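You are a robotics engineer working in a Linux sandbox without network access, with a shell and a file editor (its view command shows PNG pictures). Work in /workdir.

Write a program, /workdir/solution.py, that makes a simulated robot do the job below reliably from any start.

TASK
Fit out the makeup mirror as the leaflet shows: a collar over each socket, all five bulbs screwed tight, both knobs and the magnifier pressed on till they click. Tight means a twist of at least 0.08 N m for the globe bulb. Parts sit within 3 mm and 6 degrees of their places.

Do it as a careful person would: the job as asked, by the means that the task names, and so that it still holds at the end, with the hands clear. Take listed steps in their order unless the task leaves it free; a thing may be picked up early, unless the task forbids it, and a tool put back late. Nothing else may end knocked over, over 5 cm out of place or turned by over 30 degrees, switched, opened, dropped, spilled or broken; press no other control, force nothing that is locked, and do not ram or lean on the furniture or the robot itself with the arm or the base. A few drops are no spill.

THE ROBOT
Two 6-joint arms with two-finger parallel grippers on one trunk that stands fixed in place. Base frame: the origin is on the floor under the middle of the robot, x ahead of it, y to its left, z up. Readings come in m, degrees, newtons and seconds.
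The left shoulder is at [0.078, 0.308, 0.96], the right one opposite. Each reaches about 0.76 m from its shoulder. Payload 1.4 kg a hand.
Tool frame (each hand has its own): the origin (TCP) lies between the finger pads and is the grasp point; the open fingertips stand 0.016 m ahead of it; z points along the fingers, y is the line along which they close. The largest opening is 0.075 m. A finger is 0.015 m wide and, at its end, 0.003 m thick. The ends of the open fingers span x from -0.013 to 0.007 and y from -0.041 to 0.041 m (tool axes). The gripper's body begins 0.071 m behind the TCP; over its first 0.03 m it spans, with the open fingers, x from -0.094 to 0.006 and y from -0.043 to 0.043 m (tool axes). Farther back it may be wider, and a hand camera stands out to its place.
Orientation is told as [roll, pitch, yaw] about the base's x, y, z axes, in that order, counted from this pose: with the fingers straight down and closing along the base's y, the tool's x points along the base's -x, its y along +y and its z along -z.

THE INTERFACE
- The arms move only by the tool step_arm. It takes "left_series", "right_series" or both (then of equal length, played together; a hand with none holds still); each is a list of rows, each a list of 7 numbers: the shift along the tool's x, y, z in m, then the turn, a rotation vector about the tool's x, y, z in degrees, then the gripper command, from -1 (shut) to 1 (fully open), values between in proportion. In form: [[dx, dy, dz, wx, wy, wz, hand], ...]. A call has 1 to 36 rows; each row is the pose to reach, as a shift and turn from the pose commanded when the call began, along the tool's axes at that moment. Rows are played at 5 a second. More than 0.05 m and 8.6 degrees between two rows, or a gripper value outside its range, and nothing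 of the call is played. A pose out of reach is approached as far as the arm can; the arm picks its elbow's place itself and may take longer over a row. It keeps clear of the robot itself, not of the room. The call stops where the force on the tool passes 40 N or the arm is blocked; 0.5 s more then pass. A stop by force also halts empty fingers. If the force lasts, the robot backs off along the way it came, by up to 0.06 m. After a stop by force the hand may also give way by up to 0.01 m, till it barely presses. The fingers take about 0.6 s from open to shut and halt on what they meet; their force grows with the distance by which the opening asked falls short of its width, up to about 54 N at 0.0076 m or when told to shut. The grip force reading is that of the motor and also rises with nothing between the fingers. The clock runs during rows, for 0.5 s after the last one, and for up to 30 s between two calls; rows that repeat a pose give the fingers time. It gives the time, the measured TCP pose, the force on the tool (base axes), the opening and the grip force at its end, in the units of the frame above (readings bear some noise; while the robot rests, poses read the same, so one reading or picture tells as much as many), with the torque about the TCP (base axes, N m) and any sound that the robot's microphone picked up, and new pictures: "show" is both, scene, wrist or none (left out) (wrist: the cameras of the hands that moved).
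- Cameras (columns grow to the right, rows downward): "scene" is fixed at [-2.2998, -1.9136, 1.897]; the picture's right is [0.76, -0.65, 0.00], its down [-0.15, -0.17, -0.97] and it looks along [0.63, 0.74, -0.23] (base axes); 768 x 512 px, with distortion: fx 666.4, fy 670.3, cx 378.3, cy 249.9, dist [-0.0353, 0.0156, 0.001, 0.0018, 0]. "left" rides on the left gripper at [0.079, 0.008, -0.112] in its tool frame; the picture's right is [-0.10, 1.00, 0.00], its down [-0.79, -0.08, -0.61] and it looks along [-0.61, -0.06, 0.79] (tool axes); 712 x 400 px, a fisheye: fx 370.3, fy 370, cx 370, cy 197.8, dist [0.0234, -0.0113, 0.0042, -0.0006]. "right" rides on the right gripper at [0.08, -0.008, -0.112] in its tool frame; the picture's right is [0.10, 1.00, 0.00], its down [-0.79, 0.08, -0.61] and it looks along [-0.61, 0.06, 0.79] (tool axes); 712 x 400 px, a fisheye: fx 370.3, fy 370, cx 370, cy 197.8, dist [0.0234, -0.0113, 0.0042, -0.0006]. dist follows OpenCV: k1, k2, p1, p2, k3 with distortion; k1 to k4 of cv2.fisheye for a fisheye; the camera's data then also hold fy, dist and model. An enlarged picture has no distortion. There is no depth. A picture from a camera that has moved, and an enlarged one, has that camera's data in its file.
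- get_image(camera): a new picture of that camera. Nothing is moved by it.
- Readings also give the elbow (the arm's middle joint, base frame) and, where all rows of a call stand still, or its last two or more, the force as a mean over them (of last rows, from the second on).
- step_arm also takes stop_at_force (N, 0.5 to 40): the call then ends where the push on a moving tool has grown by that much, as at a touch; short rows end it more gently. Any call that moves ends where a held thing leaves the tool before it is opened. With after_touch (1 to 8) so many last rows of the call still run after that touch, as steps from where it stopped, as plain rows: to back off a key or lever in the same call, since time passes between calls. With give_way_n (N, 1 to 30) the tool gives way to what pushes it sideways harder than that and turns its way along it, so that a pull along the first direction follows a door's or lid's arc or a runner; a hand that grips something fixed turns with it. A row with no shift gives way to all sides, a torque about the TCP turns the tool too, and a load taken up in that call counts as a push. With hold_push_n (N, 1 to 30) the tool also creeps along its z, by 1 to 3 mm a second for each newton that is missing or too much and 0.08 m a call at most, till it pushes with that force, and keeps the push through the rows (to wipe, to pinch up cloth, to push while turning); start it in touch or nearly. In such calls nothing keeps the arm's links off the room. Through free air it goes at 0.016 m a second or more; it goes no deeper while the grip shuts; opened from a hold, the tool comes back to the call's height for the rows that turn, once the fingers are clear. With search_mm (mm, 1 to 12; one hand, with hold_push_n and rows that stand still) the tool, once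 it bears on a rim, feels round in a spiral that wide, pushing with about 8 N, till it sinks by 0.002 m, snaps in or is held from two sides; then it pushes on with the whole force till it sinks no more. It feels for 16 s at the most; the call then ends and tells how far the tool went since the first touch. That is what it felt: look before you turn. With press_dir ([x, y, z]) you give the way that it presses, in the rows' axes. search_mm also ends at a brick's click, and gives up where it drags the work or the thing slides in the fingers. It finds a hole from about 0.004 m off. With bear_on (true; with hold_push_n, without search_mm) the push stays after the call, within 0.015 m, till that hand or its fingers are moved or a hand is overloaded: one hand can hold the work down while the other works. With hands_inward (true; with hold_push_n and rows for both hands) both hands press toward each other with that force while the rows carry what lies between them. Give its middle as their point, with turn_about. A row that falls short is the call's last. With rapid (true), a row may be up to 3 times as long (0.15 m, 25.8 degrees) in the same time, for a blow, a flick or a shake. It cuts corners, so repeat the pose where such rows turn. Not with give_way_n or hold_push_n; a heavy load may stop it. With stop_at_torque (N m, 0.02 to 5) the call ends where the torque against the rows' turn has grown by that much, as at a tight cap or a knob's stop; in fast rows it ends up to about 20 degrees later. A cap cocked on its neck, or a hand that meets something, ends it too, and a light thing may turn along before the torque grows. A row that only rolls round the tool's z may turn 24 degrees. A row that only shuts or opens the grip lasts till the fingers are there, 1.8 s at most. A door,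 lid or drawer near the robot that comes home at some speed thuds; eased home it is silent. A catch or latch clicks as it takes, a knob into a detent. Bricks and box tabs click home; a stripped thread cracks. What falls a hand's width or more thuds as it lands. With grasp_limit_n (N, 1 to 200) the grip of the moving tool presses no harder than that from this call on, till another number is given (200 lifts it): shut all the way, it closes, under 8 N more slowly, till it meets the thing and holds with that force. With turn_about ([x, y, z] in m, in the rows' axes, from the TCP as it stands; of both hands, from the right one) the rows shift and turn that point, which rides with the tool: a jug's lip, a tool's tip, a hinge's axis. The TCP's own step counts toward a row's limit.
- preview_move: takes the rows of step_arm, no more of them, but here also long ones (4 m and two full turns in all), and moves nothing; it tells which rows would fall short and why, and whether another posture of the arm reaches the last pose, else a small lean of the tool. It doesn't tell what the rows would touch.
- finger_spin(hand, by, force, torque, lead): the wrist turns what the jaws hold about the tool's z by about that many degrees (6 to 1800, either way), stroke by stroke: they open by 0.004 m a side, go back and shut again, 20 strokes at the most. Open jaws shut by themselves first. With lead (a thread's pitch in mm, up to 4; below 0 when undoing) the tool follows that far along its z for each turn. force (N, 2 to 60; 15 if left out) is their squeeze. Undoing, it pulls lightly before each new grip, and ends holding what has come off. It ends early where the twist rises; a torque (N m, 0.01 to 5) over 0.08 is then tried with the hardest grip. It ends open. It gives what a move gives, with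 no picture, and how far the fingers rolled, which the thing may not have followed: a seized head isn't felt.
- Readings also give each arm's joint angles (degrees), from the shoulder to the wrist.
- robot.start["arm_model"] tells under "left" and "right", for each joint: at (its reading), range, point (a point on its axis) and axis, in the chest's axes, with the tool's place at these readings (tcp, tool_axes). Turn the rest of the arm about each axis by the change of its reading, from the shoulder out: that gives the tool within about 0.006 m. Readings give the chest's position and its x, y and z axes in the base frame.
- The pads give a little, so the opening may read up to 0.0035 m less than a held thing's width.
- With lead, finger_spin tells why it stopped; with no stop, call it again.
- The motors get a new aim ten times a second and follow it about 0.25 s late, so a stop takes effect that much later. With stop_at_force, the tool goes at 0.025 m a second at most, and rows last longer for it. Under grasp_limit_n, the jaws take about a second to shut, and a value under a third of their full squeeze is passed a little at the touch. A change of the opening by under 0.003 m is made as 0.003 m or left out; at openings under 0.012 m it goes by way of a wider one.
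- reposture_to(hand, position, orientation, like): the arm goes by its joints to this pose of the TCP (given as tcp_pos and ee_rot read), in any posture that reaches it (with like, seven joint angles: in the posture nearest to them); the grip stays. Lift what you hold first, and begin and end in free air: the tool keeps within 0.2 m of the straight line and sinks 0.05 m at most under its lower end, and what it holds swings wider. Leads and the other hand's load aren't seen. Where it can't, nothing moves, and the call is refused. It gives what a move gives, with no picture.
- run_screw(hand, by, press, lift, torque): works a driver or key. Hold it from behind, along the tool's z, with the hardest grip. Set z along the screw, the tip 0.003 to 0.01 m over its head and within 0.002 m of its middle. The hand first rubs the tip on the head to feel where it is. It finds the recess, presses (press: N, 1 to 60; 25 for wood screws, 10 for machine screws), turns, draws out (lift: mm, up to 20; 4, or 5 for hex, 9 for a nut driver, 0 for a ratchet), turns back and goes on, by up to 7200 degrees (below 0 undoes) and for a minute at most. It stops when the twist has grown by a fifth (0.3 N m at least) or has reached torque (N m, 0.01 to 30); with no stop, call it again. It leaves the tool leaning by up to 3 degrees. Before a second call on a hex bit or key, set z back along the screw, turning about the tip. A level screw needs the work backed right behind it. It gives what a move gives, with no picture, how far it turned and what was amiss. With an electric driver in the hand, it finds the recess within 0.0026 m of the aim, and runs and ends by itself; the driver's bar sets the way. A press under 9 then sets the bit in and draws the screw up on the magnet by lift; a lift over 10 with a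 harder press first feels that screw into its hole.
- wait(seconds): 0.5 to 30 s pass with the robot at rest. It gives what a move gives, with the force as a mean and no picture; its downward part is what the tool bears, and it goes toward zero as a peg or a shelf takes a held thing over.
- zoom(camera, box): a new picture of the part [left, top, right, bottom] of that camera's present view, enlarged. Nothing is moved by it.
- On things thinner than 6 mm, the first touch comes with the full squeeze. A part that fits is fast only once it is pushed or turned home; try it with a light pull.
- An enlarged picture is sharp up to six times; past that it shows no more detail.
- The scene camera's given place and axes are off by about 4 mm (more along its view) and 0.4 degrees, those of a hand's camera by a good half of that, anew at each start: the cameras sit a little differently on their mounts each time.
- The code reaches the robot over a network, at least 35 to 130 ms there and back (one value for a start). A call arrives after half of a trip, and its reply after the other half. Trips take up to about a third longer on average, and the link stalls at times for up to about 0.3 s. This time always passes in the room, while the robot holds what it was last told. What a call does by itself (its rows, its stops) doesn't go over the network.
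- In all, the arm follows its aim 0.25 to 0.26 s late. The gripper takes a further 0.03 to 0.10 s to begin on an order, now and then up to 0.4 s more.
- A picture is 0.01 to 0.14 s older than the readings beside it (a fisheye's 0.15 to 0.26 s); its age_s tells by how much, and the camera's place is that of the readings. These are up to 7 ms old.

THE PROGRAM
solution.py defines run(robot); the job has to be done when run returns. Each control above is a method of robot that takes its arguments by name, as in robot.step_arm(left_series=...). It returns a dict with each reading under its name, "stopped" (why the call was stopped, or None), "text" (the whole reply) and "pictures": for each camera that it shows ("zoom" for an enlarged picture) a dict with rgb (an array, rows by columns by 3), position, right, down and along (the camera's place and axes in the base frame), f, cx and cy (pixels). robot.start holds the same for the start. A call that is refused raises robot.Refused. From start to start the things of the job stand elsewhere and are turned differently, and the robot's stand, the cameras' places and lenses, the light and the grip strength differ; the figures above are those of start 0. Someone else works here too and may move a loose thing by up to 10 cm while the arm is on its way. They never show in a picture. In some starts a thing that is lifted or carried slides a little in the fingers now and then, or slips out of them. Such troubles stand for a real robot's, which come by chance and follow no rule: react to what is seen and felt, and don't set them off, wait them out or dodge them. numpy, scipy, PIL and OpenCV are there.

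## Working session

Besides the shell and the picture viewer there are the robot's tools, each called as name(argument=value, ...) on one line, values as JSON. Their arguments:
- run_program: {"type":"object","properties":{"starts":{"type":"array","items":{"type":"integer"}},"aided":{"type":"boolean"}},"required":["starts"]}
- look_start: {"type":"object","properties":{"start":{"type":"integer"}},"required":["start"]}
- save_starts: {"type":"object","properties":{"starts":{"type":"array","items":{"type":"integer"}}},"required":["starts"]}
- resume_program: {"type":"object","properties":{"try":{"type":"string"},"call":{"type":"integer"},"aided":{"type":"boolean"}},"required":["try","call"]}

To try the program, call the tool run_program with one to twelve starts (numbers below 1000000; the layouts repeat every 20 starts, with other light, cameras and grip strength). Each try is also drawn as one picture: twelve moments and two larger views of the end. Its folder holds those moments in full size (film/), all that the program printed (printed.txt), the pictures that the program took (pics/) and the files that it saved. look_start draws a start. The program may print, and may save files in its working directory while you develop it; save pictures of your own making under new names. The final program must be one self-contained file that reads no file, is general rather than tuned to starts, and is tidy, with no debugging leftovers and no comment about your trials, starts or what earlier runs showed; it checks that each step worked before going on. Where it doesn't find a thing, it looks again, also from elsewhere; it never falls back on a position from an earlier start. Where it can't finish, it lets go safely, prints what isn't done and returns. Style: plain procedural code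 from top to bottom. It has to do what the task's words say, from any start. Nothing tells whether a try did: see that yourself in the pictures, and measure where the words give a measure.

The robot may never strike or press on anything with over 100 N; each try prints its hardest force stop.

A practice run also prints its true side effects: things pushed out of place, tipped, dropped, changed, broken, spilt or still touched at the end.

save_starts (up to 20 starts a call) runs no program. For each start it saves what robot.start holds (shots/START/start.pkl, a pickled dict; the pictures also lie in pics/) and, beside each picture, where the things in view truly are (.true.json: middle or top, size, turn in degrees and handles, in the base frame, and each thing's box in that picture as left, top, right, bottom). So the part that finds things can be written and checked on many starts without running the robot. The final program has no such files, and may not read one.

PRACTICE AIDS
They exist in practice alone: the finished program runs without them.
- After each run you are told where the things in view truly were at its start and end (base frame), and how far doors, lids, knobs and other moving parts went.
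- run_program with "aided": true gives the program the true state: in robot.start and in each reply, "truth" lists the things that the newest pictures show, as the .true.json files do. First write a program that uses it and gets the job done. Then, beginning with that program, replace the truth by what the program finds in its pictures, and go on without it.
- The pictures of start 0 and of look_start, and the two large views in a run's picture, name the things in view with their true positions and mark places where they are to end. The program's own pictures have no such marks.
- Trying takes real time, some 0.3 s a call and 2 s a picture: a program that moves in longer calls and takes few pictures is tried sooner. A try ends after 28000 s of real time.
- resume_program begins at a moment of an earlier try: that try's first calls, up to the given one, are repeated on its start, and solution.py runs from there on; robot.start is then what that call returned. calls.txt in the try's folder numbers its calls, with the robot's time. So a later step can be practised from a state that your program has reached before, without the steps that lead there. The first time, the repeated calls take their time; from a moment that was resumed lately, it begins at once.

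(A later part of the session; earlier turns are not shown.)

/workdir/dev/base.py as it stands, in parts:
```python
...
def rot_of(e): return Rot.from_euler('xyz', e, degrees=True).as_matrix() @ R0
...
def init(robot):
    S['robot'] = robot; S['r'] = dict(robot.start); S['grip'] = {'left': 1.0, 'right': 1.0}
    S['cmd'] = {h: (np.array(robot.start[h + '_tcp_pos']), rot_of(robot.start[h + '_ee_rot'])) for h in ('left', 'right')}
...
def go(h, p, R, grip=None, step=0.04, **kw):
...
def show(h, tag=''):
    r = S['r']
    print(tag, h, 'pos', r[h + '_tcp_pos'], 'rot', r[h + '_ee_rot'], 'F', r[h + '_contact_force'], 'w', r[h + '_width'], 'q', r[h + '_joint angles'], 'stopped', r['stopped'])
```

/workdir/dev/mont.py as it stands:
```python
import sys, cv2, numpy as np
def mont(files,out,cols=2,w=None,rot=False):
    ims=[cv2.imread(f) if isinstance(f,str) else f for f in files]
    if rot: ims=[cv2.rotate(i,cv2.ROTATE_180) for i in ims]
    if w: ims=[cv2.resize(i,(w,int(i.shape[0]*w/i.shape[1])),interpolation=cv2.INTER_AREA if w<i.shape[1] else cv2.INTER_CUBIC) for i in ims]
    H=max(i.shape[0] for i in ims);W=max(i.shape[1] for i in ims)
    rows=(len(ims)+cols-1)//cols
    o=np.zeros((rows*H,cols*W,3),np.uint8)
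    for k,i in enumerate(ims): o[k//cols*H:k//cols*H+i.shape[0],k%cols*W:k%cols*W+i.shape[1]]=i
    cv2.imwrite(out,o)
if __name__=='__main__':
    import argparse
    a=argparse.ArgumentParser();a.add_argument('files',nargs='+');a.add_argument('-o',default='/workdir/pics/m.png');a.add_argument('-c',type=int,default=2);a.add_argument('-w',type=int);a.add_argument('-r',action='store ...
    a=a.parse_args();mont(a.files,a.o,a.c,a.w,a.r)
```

View /workdir/pics/m1.png

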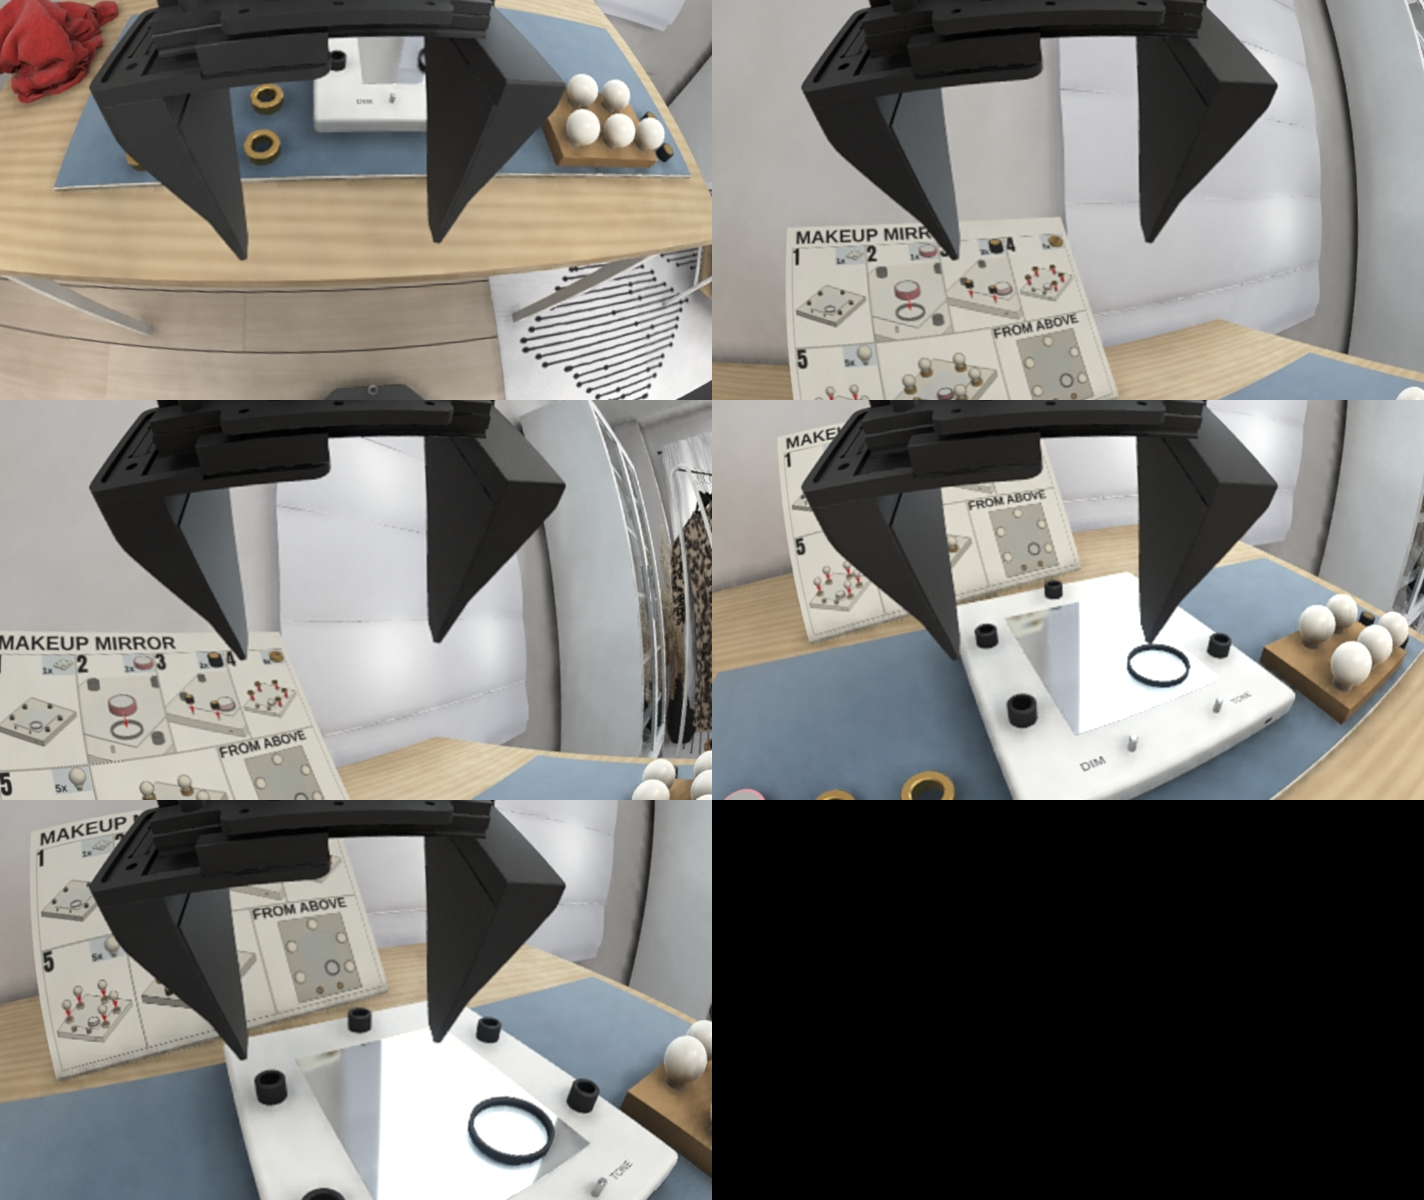

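View /workdir/pics/m2.png

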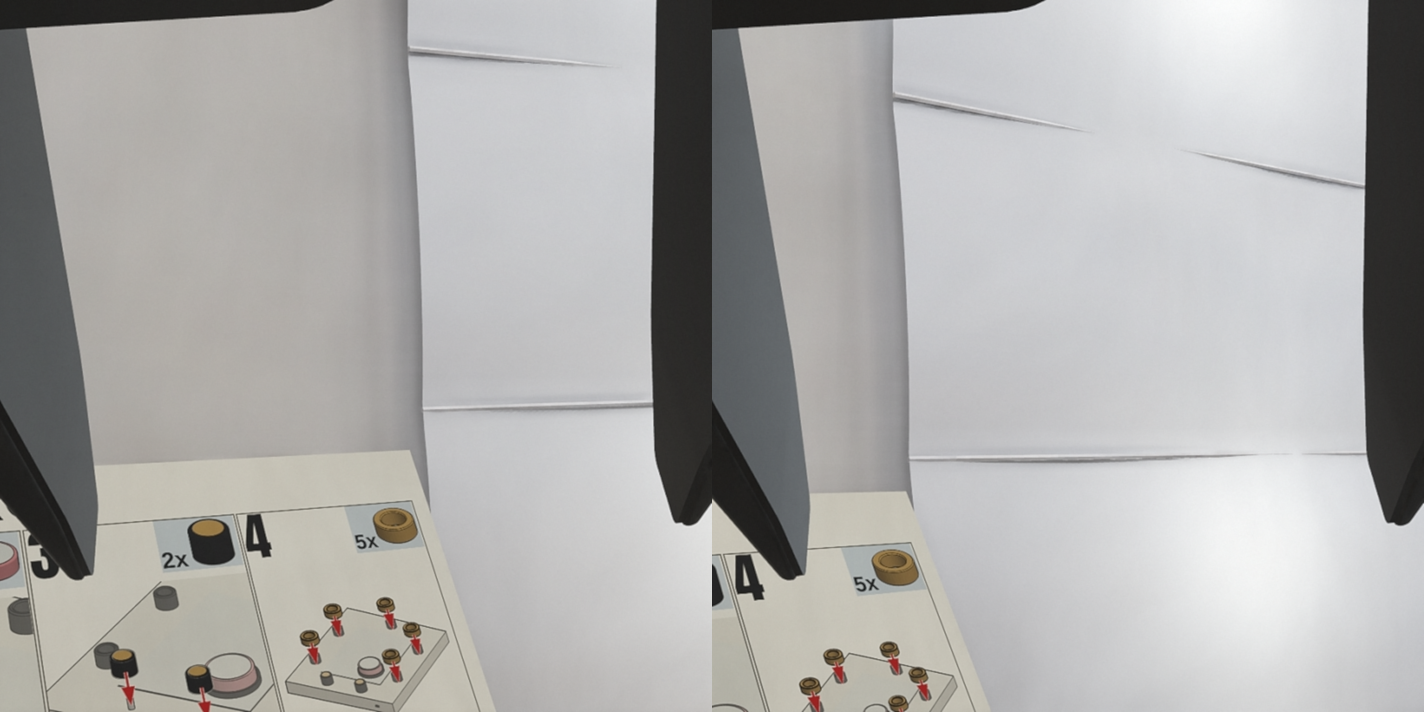

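```bash
cd /workdir; cat > dev/cam.py <<'EOF'
import numpy as np, cv2, json
def load(path):
    c=json.load(open(path.replace('.png','.json')))
    for k in ('position','right','down','along'): c[k]=np.array(c[k])
    c['rgb']=cv2.imread(path)[:,:,::-1].copy(); return c
def axes(c): return np.array([c['right'],c['down'],c['along']]).T
def pix(c,P):
    "camera-frame points -> pixels"
    P=np.asarray(P,float); r=np.hypot(P[...,0],P[...,1])+1e-12
    if c.get('model')=='fisheye':
        th=np.arctan2(r,P[...,2]); k=c['dist']; t2=th*th
        s=th*(1+t2*(k[0]+t2*(k[1]+t2*(k[2]+t2*k[3]))))/r
    else: s=1/P[...,2]
    return np.stack([c['cx']+c['f']*s*P[...,0], c['cy']+c.get('fy',c['f'])*s*P[...,1]],-1)
def proj(c,P): return pix(c,(np.asarray(P)-c['position'])@axes(c))
def rayc(c,uv):
    uv=np.asarray(uv,float); x=(uv[...,0]-c['cx'])/c['f']; y=(uv[...,1]-c['cy'])/c.get('fy',c['f'])
    if c.get('model')=='fisheye':
        rd=np.hypot(x,y)+1e-12; th=rd.copy(); k=c['dist']
        for _ in range(6):
            t2=th*th; th=rd/(1+t2*(k[0]+t2*(k[1]+t2*(k[2]+t2*k[3]))))
        s=np.sin(th)/rd; return np.stack([x*s,y*s,np.cos(th)],-1)
    d=np.stack([x,y,np.ones_like(x)],-1); return d/np.linalg.norm(d,axis=-1,keepdims=True)
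def onplane(c,uv,z):
    d=rayc(c,uv)@axes(c).T; t=(z-c['position'][2])/d[...,2]; return c['position']+d*t[...,None]
def ortho(c,z,x0,x1,y0,y1,res=0.001):
    xs=np.arange(x1,x0,-res); ys=np.arange(y1,y0,-res)
    P=np.stack(list(np.meshgrid(xs,ys,indexing='ij'))+[np.full((len(xs),len(ys)),z)],-1)
    uv=proj(c,P).astype(np.float32)
    return cv2.remap(c['rgb'],uv[...,0],uv[...,1],cv2.INTER_LINEAR)
EOF
cat > dev/t2.py <<'EOF'
from cam import *
from mont import mont
np.set_printoptions(precision=4,suppress=True)
c=load('/workdir/runs/004_start0/pics/007_zoom.png')
def f(x,y): return np.array([711-(x-712),711-y])
for n,(x,y) in dict(nl=(836,432),ml=(878,254),far=(1081,175),nr=(1400,400),sl=(1011,592),sr=(1294,573),ring=(1205,418)).items():
    print(n,onplane(c,f(x,y),0.79))
c=load('/workdir/runs/005_start1/pics/001_left.png')
print('desk edge',onplane(c,np.array([[711-350,399-284],[711-100,399-280],[711-600,399-264]]),0.74))
print('mat edge',onplane(c,np.array([[711-350,399-179],[711-57,399-187],[711-688,399-176]]),0.748))
ims=[ortho(load(p),0.775,0.3,0.85,-0.25,0.25)[:,:,::-1].copy() for p in ['/workdir/runs/004_start0/pics/005_left.png','/workdir/runs/004_start0/pics/002_left.png','/workdir/runs/005_start1/pics/006_left.png']]
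mont(ims,'/workdir/pics/m1.png',3)
EOF
ls runs/005_start1/pics/*.png; cd dev; python3 t2.py
```

```text
runs/005_start1/pics/000_left.png
runs/005_start1/pics/000_right.png
runs/005_start1/pics/000_scene.png
runs/005_start1/pics/001_left.png
runs/005_start1/pics/002_left.png
runs/005_start1/pics/003_zoom.png
runs/005_start1/pics/004_left.png
runs/005_start1/pics/006_zoom.png
runs/005_start1/pics/007_left.png
runs/005_start1/pics/008_left.png
nl [0.5845 0.0961 0.79  ]
ml [0.692  0.0935 0.79  ]
far [ 0.7523 -0.0059  0.79  ]
nr [ 0.5759 -0.0987  0.79  ]
sl [0.5187 0.0384 0.79  ]
sr [ 0.5156 -0.0406  0.79  ]
ring [ 0.5758 -0.0298  0.79  ]
desk edge [[ 0.3126  0.0874  0.74  ]
 [ 0.3303  0.3469  0.74  ]
 [ 0.293  -0.1954  0.74  ]]
mat edge [[ 0.4163  0.0762  0.748 ]
 [ 0.4429  0.4263  0.748 ]
 [ 0.3862 -0.4334  0.748 ]]Traceback (most recent call last):
  File "/workdir/dev/t2.py", line 11, in <module>
    ims=[ortho(load(p),0.775,0.3,0.85,-0.25,0.25)[:,:,::-1].copy() for p in ['/workdir/runs/004_start0/pics/005_left.png','/workdir/runs/004_start0/pics/002_left.png','/workdir/runs/005_start1/pics/006_left.png']]
               ~~~~^^^
  File "/workdir/dev/cam.py", line 3, in load
    c=json.load(open(path.replace('.png','.json')))
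                ~~~~^^^^^^^^^^^^^^^^^^^^^^^^^^^^^^
FileNotFoundError: [Errno 2] No such file or directory: '/workdir/runs/005_start1/pics/006_left.json'
```

```bash
cd /workdir; cat dev/base.py > solution.py; cat >> solution.py <<'EOF'
def run(robot):
    init(robot)
    R = rot_of([0, -20, -20])
    r = go('left', [0.5, 0.1, 0.9], R); show('left')
    r = go('left', [0.58, 0.09, 0.83], R, show='wrist'); show('left')
    r = go('left', [0.588, 0.09, 0.795], R, step=0.01, show='wrist'); show('left')
    r = go('left', [0.588, 0.09, 0.79], R, grip=-1, show='wrist'); show('left')
    for i in range(1, 8):
        r = go('left', [0.588 - 0.01 * i, 0.09, 0.79], R, step=0.005); show('left')
    r = robot.get_image(camera='left')
    r = go('left', [0.588 - 0.07, 0.09, 0.79], R, grip=1); show('left')
    r = go('left', [0.588 - 0.07, 0.09, 0.85], R, show='wrist'); show('left')
EOF
```

```text
(no output)
```

run_program(starts=[1], aided=true)

```text
start 1: the program ran to its end; ended at 16 s after 14 calls; force stops 0; side effects: none; picture: runs/006_start1/film.png
truly, at the start (base frame, m): makeup mirror frame middle [0.64, -0.01, 0.769], turned -90.0 degrees; bulb collar middle [0.475, 0.17, 0.755], turned -90.0 degrees; bulb collar middle [0.475, 0.24, 0.755], turned -90.0 degrees; bulb collar middle [0.545, 0.24, 0.755], turned -90.0 degrees; bulb collar middle [0.475, 0.31, 0.755], turned -90.0 degrees; bulb collar middle [0.545, 0.17, 0.755], turned -90.0 degrees; globe bulb middle [0.478, -0.196, 0.784], turned -90.0 degrees; globe bulb middle [0.478, -0.26, 0.784], turned -90.0 degrees; globe bulb middle [0.478, -0.324, 0.784], turned -90.0 degrees; globe bulb middle [0.542, -0.228, 0.784], turned -90.0 degrees; globe bulb middle [0.542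, -0.292, 0.784], turned -90.0 degrees; dimmer knob middle [0.475, -0.395, 0.757], turned -90.0 degrees; dimmer knob middle [0.535, -0.395, 0.757], turned -90.0 degrees; round magnifier middle [0.55, 0.32, 0.757], turned -90.0 degrees; bulb holder middle [0.51, -0.26, 0.758], turned -90.0 degrees
truly, at the end (base frame, m): makeup mirror frame middle [0.64, -0.01, 0.769], turned -90.0 degrees; bulb collar middle [0.475, 0.17, 0.755], turned -90.0 degrees; bulb collar middle [0.475, 0.24, 0.755], turned -90.0 degrees; bulb collar middle [0.545, 0.24, 0.755], turned -90.0 degrees; bulb collar middle [0.475, 0.31, 0.755], turned -90.0 degrees; bulb collar middle [0.545, 0.17, 0.755], turned -90.0 degrees; globe bulb middle [0.478, -0.196, 0.784], turned -90.0 degrees; globe bulb middle [0.478, -0.26, 0.784], turned -90.0 degrees; globe bulb middle [0.478, -0.324, 0.784], turned -90.0 degrees; globe bulb middle [0.542, -0.228, 0.784], turned -90.0 degrees; globe bulb middle [0.542, -0.292, 0.784], turned -90.0 degrees; dimmer knob middle [0.475, -0.395, 0.757], turned -90.0 degrees; dimmer knob middle [0.535, -0.395, 0.757], turned -90.0 degrees; round magnifier middle [0.55, 0.32, 0.757], turned -90.0 degrees; blue felt board middle [0.615, -0.01, 0.744], turned -90.0 degrees; bulb holder middle [0.51, -0.26, 0.758], turned -90.0 degrees
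 left pos [0.4986, 0.1014, 0.901] rot [-0.2, -19.7, -20.0] F [-5.8, 2.9, -1.6] w 0.0749 q [24.4, 40.2, 0.0, 68.0, 52.1, 91.3, 4.2] stopped None
 left pos [0.5807, 0.0881, 0.8344] rot [0.1, -19.9, -19.6] F [-3.6, 0.7, 0.1] w 0.0749 q [22.3, 73.0, 0.0, 22.1, 65.0, 91.0, 2.5] stopped None
 left pos [0.5904, 0.0862, 0.8068] rot [0.1, -21.5, -19.9] F [1.6, -0.8, 1.6] w 0.0749 q [22.1, 73.3, 0.0, 28.0, 57.2, 90.9, 2.0] stopped None
 left pos [0.5931, 0.0845, 0.8031] rot [-0.6, -22.2, -19.9] F [-1.5, 0.5, 2.9] w 0.0 q [21.9, 73.3, 0.0, 28.9, 55.6, 90.2, 1.8] stopped None
 left pos [0.6021, 0.0785, 0.8192] rot [-0.8, -27.2, -20.0] F [-0.9, 0.2, 4.6] w 0.0 q [22.1, 66.9, 0.0, 39.3, 46.6, 90.2, 1.9] stopped None
 left pos [0.585, 0.0848, 0.8018] rot [-0.5, -24.4, -19.9] F [-0.1, 0.5, 1.6] w 0.0 q [22.3, 64.6, 0.0, 47.1, 44.0, 90.4, 2.1] stopped None
 left pos [0.5773, 0.0888, 0.7974] rot [0.4, -24.1, -19.8] F [9.6, -2.6, 0.5] w 0.0 q [22.5, 62.2, 0.0, 52.7, 41.0, 91.5, 2.4] stopped None
 left pos [0.5752, 0.0903, 0.7983] rot [1.0, -25.6, -19.6] F [8.6, -2.3, 0.3] w 0.0 q [22.6, 59.5, 0.0, 58.1, 37.0, 92.3, 2.7] stopped None
 left pos [0.5427, 0.0897, 0.7871] rot [0.8, -20.9, -20.4] F [2.5, -0.5, 0.0] w 0.0 q [23.9, 57.1, 0.0, 64.3, 37.8, 92.0, 3.3] stopped None
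 left pos [0.532, 0.0929, 0.7874] rot [0.7, -20.3, -20.1] F [6.4, -2.5, -1.9] w 0.0 q [24.0, 54.8, 0.0, 68.5, 36.5, 92.0, 3.7] stopped None
 left pos [0.5227, 0.0931, 0.7872] rot [0.6, -20.3, -20.0] F [6.1, -2.3, -0.4] w 0.0 q [24.4, 52.8, 0.0, 72.3, 34.7, 92.1, 4.1] stopped None
 left pos [0.5185, 0.0853, 0.7881] rot [-0.7, -20.1, -20.0] F [3.5, -2.4, -0.1] w 0.0749 q [25.0, 52.6, 0.0, 72.4, 34.9, 91.0, 4.7] stopped None
 left pos [0.5142, 0.0892, 0.8412] rot [-0.6, -19.2, -20.0] F [0.5, -0.9, -1.6] w 0.0749 q [24.8, 48.2, 0.0, 67.7, 44.9, 91.0, 4.6] stopped None
```

```bash
cd /workdir; python3 dev/mont.py runs/006_start1/pics/00[1-9]_left.png -r -o pics/m1.png
```

```text
(no output)
```

View /workdir/pics/m1.png

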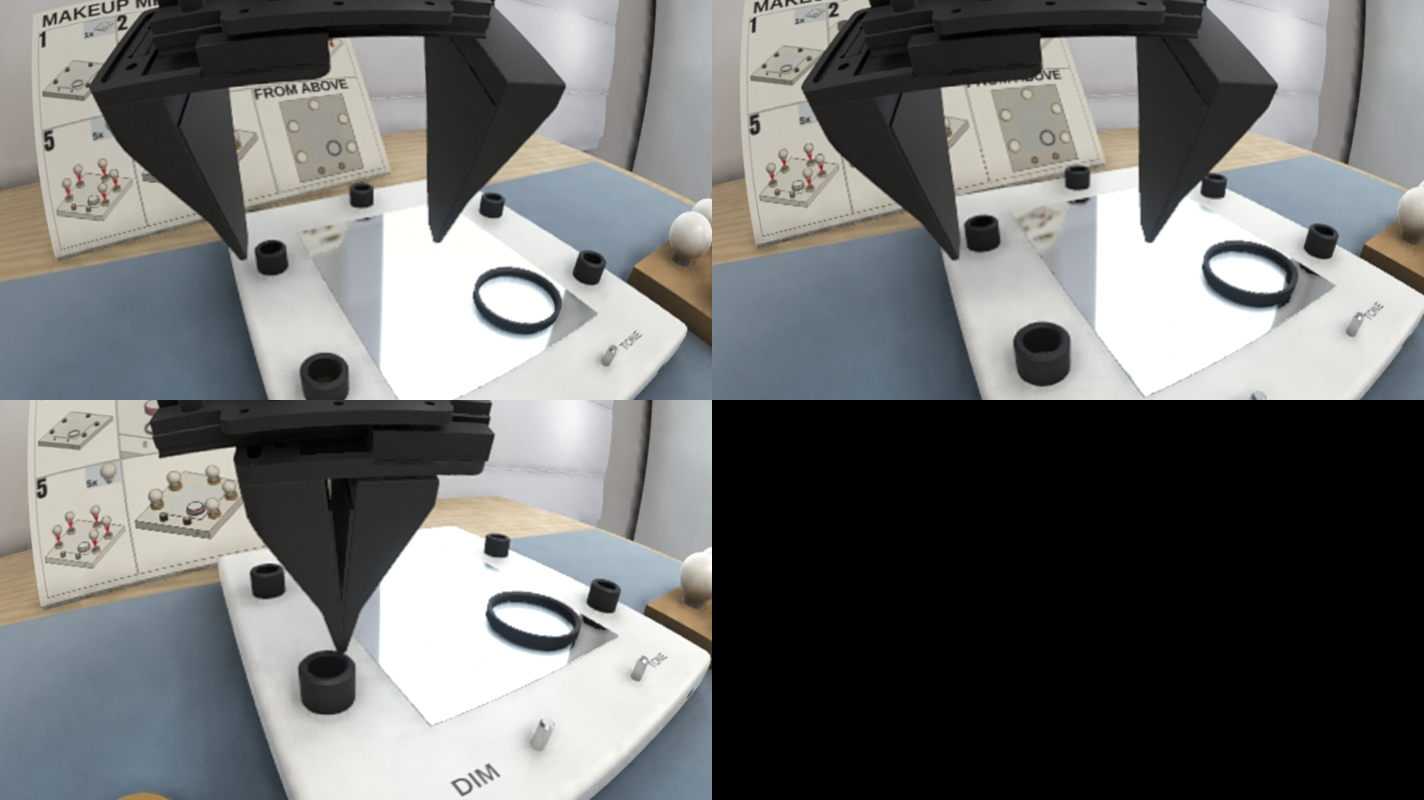

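```bash
cd /workdir; cat dev/base.py > solution.py; cat >> solution.py <<'EOF'
def run(robot):
    init(robot)
    R = rot_of([0, -10, -20])
    r = go('left', [0.44, 0.06, 0.9], R, grip=-1); show('left')
    r = go('left', [0.44, 0.06, 0.78], R, step=0.02, show='wrist'); show('left')
    for i in range(1, 10):
        r = go('left', [0.44 + 0.01 * i, 0.06, 0.775], R, step=0.005); show('left')
    r = robot.get_image(camera='left')
    r = go('left', [0.45, 0.06, 0.85], R, show='wrist'); show('left')
EOF
```

```text
(no output)
```

run_program(starts=[1], aided=true)

```text
start 1: the program ran to its end; ended at 16 s after 13 calls; force stops 0; side effects: none; picture: runs/007_start1/film.png
truly, at the start (base frame, m): makeup mirror frame middle [0.64, -0.01, 0.769], turned -90.0 degrees; bulb collar middle [0.475, 0.17, 0.755], turned -90.0 degrees; bulb collar middle [0.475, 0.24, 0.755], turned -90.0 degrees; bulb collar middle [0.545, 0.24, 0.755], turned -90.0 degrees; bulb collar middle [0.475, 0.31, 0.755], turned -90.0 degrees; bulb collar middle [0.545, 0.17, 0.755], turned -90.0 degrees; globe bulb middle [0.478, -0.196, 0.784], turned -90.0 degrees; globe bulb middle [0.478, -0.26, 0.784], turned -90.0 degrees; globe bulb middle [0.478, -0.324, 0.784], turned -90.0 degrees; globe bulb middle [0.542, -0.228, 0.784], turned -90.0 degrees; globe bulb middle [0.542, -0.292, 0.784], turned -90.0 degrees; dimmer knob middle [0.475, -0.395, 0.757], turned -90.0 degrees; dimmer knob middle [0.535, -0.395, 0.757], turned -90.0 degrees; round magnifier middle [0.55, 0.32, 0.757], turned -90.0 degrees; bulb holder middle [0.51, -0.26, 0.758], turned -90.0 degrees
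truly, at the end (base frame, m): makeup mirror frame middle [0.643, -0.01, 0.769], turned -90.0 degrees; bulb collar middle [0.475, 0.17, 0.755], turned -90.0 degrees; bulb collar middle [0.475, 0.24, 0.755], turned -90.0 degrees; bulb collar middle [0.545, 0.24, 0.755], turned -90.0 degrees; bulb collar middle [0.475, 0.31, 0.755], turned -90.0 degrees; bulb collar middle [0.545, 0.17, 0.755], turned -90.0 degrees; globe bulb middle [0.478, -0.196, 0.784], turned -90.0 degrees; globe bulb middle [0.478, -0.26, 0.784], turned -90.0 degrees; globe bulb middle [0.478, -0.324, 0.784], turned -90.0 degrees; globe bulb middle [0.542, -0.228, 0.784], turned -90.0 degrees; globe bulb middle [0.542, -0.292, 0.784], turned -90.0 degrees; dimmer knob middle [0.475, -0.395, 0.757], turned -90.0 degrees; dimmer knob middle [0.535, -0.395, 0.757], turned -90.0 degrees; round magnifier middle [0.55, 0.32, 0.757], turned -90.0 degrees; blue felt board middle [0.615, -0.01, 0.744], turned -90.0 degrees; bulb holder middle [0.51, -0.26, 0.758], turned -90.0 degrees
 left pos [0.4405, 0.0611, 0.9001] rot [-0.2, -10.1, -20.1] F [-6.5, 3.9, -1.9] w 0.0 q [31.7, 42.5, 0.0, 63.6, 64.0, 91.8, 11.4] stopped None
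 left pos [0.4423, 0.0579, 0.785] rot [-0.3, -10.5, -20.1] F [-0.1, 0.1, 1.0] w 0.0 q [31.9, 49.6, 0.0, 77.9, 42.2, 91.9, 11.6] stopped None
 left pos [0.4457, 0.0576, 0.7776] rot [-0.2, -10.1, -20.0] F [-3.6, 1.9, 1.0] w 0.0 q [31.7, 51.4, 0.0, 76.4, 42.3, 91.9, 11.6] stopped None
 left pos [0.4591, 0.0575, 0.7773] rot [-0.1, -10.4, -19.9] F [-5.2, 3.2, 0.6] w 0.0 q [31.0, 53.7, 0.0, 72.1, 43.9, 91.9, 10.9] stopped None
 left pos [0.4699, 0.0568, 0.7785] rot [0.0, -10.5, -19.9] F [-5.4, 3.7, 1.3] w 0.0 q [30.4, 56.0, 0.0, 67.4, 46.3, 91.9, 10.3] stopped None
 left pos [0.4802, 0.0581, 0.7787] rot [0.1, -10.5, -19.9] F [-6.2, 3.8, 0.8] w 0.0 q [29.7, 58.1, 0.0, 63.3, 48.2, 91.9, 9.6] stopped None
 left pos [0.4869, 0.0581, 0.779] rot [0.1, -9.8, -19.9] F [-5.3, 1.9, -0.7] w 0.0 q [29.3, 60.5, 0.0, 58.6, 51.2, 91.6, 9.2] stopped None
 left pos [0.4879, 0.0581, 0.78] rot [-0.3, -8.0, -20.1] F [-5.7, 1.5, 0.6] w 0.0 q [29.0, 63.0, 0.0, 53.5, 55.5, 91.0, 8.8] stopped None
 left pos [0.4892, 0.058, 0.7811] rot [-0.6, -6.1, -20.3] F [-6.8, 1.3, 2.1] w 0.0 q [28.8, 66.2, 0.0, 47.1, 60.6, 90.3, 8.4] stopped None
 left pos [0.491, 0.0576, 0.782] rot [-1.4, -4.3, -20.5] F [-6.4, 1.1, 2.3] w 0.0 q [28.4, 70.1, 0.0, 39.4, 66.1, 89.3, 7.9] stopped None
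 left pos [0.481, 0.0654, 0.7694] rot [-1.0, 1.4, -20.6] F [-10.4, 1.9, 2.7] w 0.0 q [28.0, 78.5, 0.0, 26.2, 76.6, 88.8, 7.5] stopped None
 left pos [0.4511, 0.0582, 0.8494] rot [-0.6, -11.1, -20.3] F [-1.6, 1.9, -0.8] w 0.0 q [31.2, 45.8, 0.0, 69.5, 53.7, 91.5, 10.8] stopped None
```

```bash
cd /workdir
cat > dev/base.py <<'EOF'
import numpy as np, cv2, pickle
from scipy.spatial.transform import Rotation as Rot
np.set_printoptions(precision=4, suppress=True, linewidth=200)
R0 = np.diag([-1.0, 1.0, -1.0])
def rot_of(e): return Rot.from_euler('xyz', e, degrees=True).as_matrix() @ R0
def euler_of(R): return Rot.from_matrix(R @ R0).as_euler('xyz', degrees=True)
S = {}; LOG = []
BASE = {'left': np.array([0.06, 0.3]), 'right': np.array([0.06, -0.3])}
def radial(h, p, tilt, dyaw=0, roll=0):
    d = np.array(p[:2]) - BASE[h]
    return rot_of([roll, -tilt, np.degrees(np.arctan2(d[1], d[0])) + dyaw])
def init(robot):
    S['robot'] = robot; S['r'] = dict(robot.start); S['grip'] = {'left': 1.0, 'right': 1.0}
    S['cmd'] = {h: (np.array(robot.start[h + '_tcp_pos']), rot_of(robot.start[h + '_ee_rot'])) for h in ('left', 'right')}
def pose(h): return np.array(S['r'][h + '_tcp_pos']), rot_of(S['r'][h + '_ee_rot'])
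def upd(r):
    S['r'].update(r); return r
def go(h, p, R, grip=None, step=0.04, hold=0, **kw):
    p0, Rc = S['cmd'][h]
    if grip is not None: S['grip'][h] = grip
    d = Rc.T @ (np.array(p) - p0); w = Rot.from_matrix(Rc.T @ R).as_rotvec(degrees=True)
    n = int(max(1, np.ceil(np.linalg.norm(d) / step), np.ceil(np.linalg.norm(w) / 8)))
    rows = [list(d * (i + 1) / n) + list(w * (i + 1) / n) + [S['grip'][h]] for i in range(n)]
    rows += [rows[-1]] * hold
    r = upd(S['robot'].step_arm(**{h + '_series': rows}, **kw))
    S['cmd'][h] = (np.array(p, float), R)
    for k in r:
        if 'reach' in k: print('!!', k, r[k])
    return r
def snap(h, tag=''):
    r = upd(S['robot'].get_image(camera=h)); keep(h, r['pictures'][h], tag); return r['pictures'][h]
def zoom(h, box, tag=''):
    r = upd(S['robot'].zoom(camera=h, box=[int(b) for b in box])); keep(h, r['pictures']['zoom'], tag); return r['pictures']['zoom']
def keep(h, pic, tag):
    LOG.append(dict(hand=h, tag=tag, pic=pic, cmd=S['cmd'][h], r={k: v for k, v in S['r'].items() if k != 'pictures'}))
def dump(): pickle.dump(LOG, open('log.pkl', 'wb'))
def show(h, tag=''):
    r = S['r']
    print(tag, h, 't', r['t'], 'pos', r[h + '_tcp_pos'], 'err', np.round((pose(h)[0] - S['cmd'][h][0]) * 1000, 1), 'rot', r[h + '_ee_rot'], 'F', r[h + '_contact_force'], 'w', r[h + '_width'], 'q', r[h + '_joint angles'], 'stopped', r['stopped'])
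EOF
cat dev/base.py > solution.py; cat >> solution.py <<'EOF'
def run(robot):
    init(robot)
    for h, s in (('left', 1), ('right', -1)):
        for p, tilt, dyaw in [([0.35, 0.15, 0.95], 20, 0), ([0.45, 0.1, 0.9], 20, 0), ([0.5, 0.05, 0.86], 20, 0), ([0.55, 0.09, 0.85], 25, 0), ([0.6, 0.08, 0.84], 30, 0), ([0.45, 0.0, 0.85], 20, 20), ([0.48, 0.05, 0.86], 20, -40), ([0.45, 0.05, 0.86], 10, 40), ([0.45, 0.2, 0.88], 10, -30), ([0.40, 0.1, 0.87], 5, 0), ([0.4, 0.05, 0.95], 30, 0)]:
            p = [p[0], p[1] * s, p[2]]
            go(h, p, radial(h, p, tilt, dyaw * s), hold=2); show(h); snap(h)
            if p[2] < 0.855: zoom(h, [240, 0, 500, 260])
        for p in ([[0.52, 0.3, 0.82], [0.46, 0.2, 0.80]] if s > 0 else [[0.46, -0.26, 0.86], [0.46, -0.39, 0.85], [0.46, -0.40, 0.80]]):
            go(h, [p[0], p[1], 0.9], radial(h, p, 25))
            go(h, p, radial(h, p, 25), hold=2); show(h); snap(h); zoom(h, [270, 0, 470, 200])
            go(h, [p[0], p[1], 0.9], radial(h, p, 25))
        go(h, [0.3, 0.35 * s, 0.95], rot_of([0, -10, 0]))
    print(robot.preview_move(left_series=[[0, 0, -0.1, 0, 0, 0, 1], [-0.6, 0, 0, 0, 0, 0, 1]])['text'])
    dump()
EOF
```

```text
(no output)
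```

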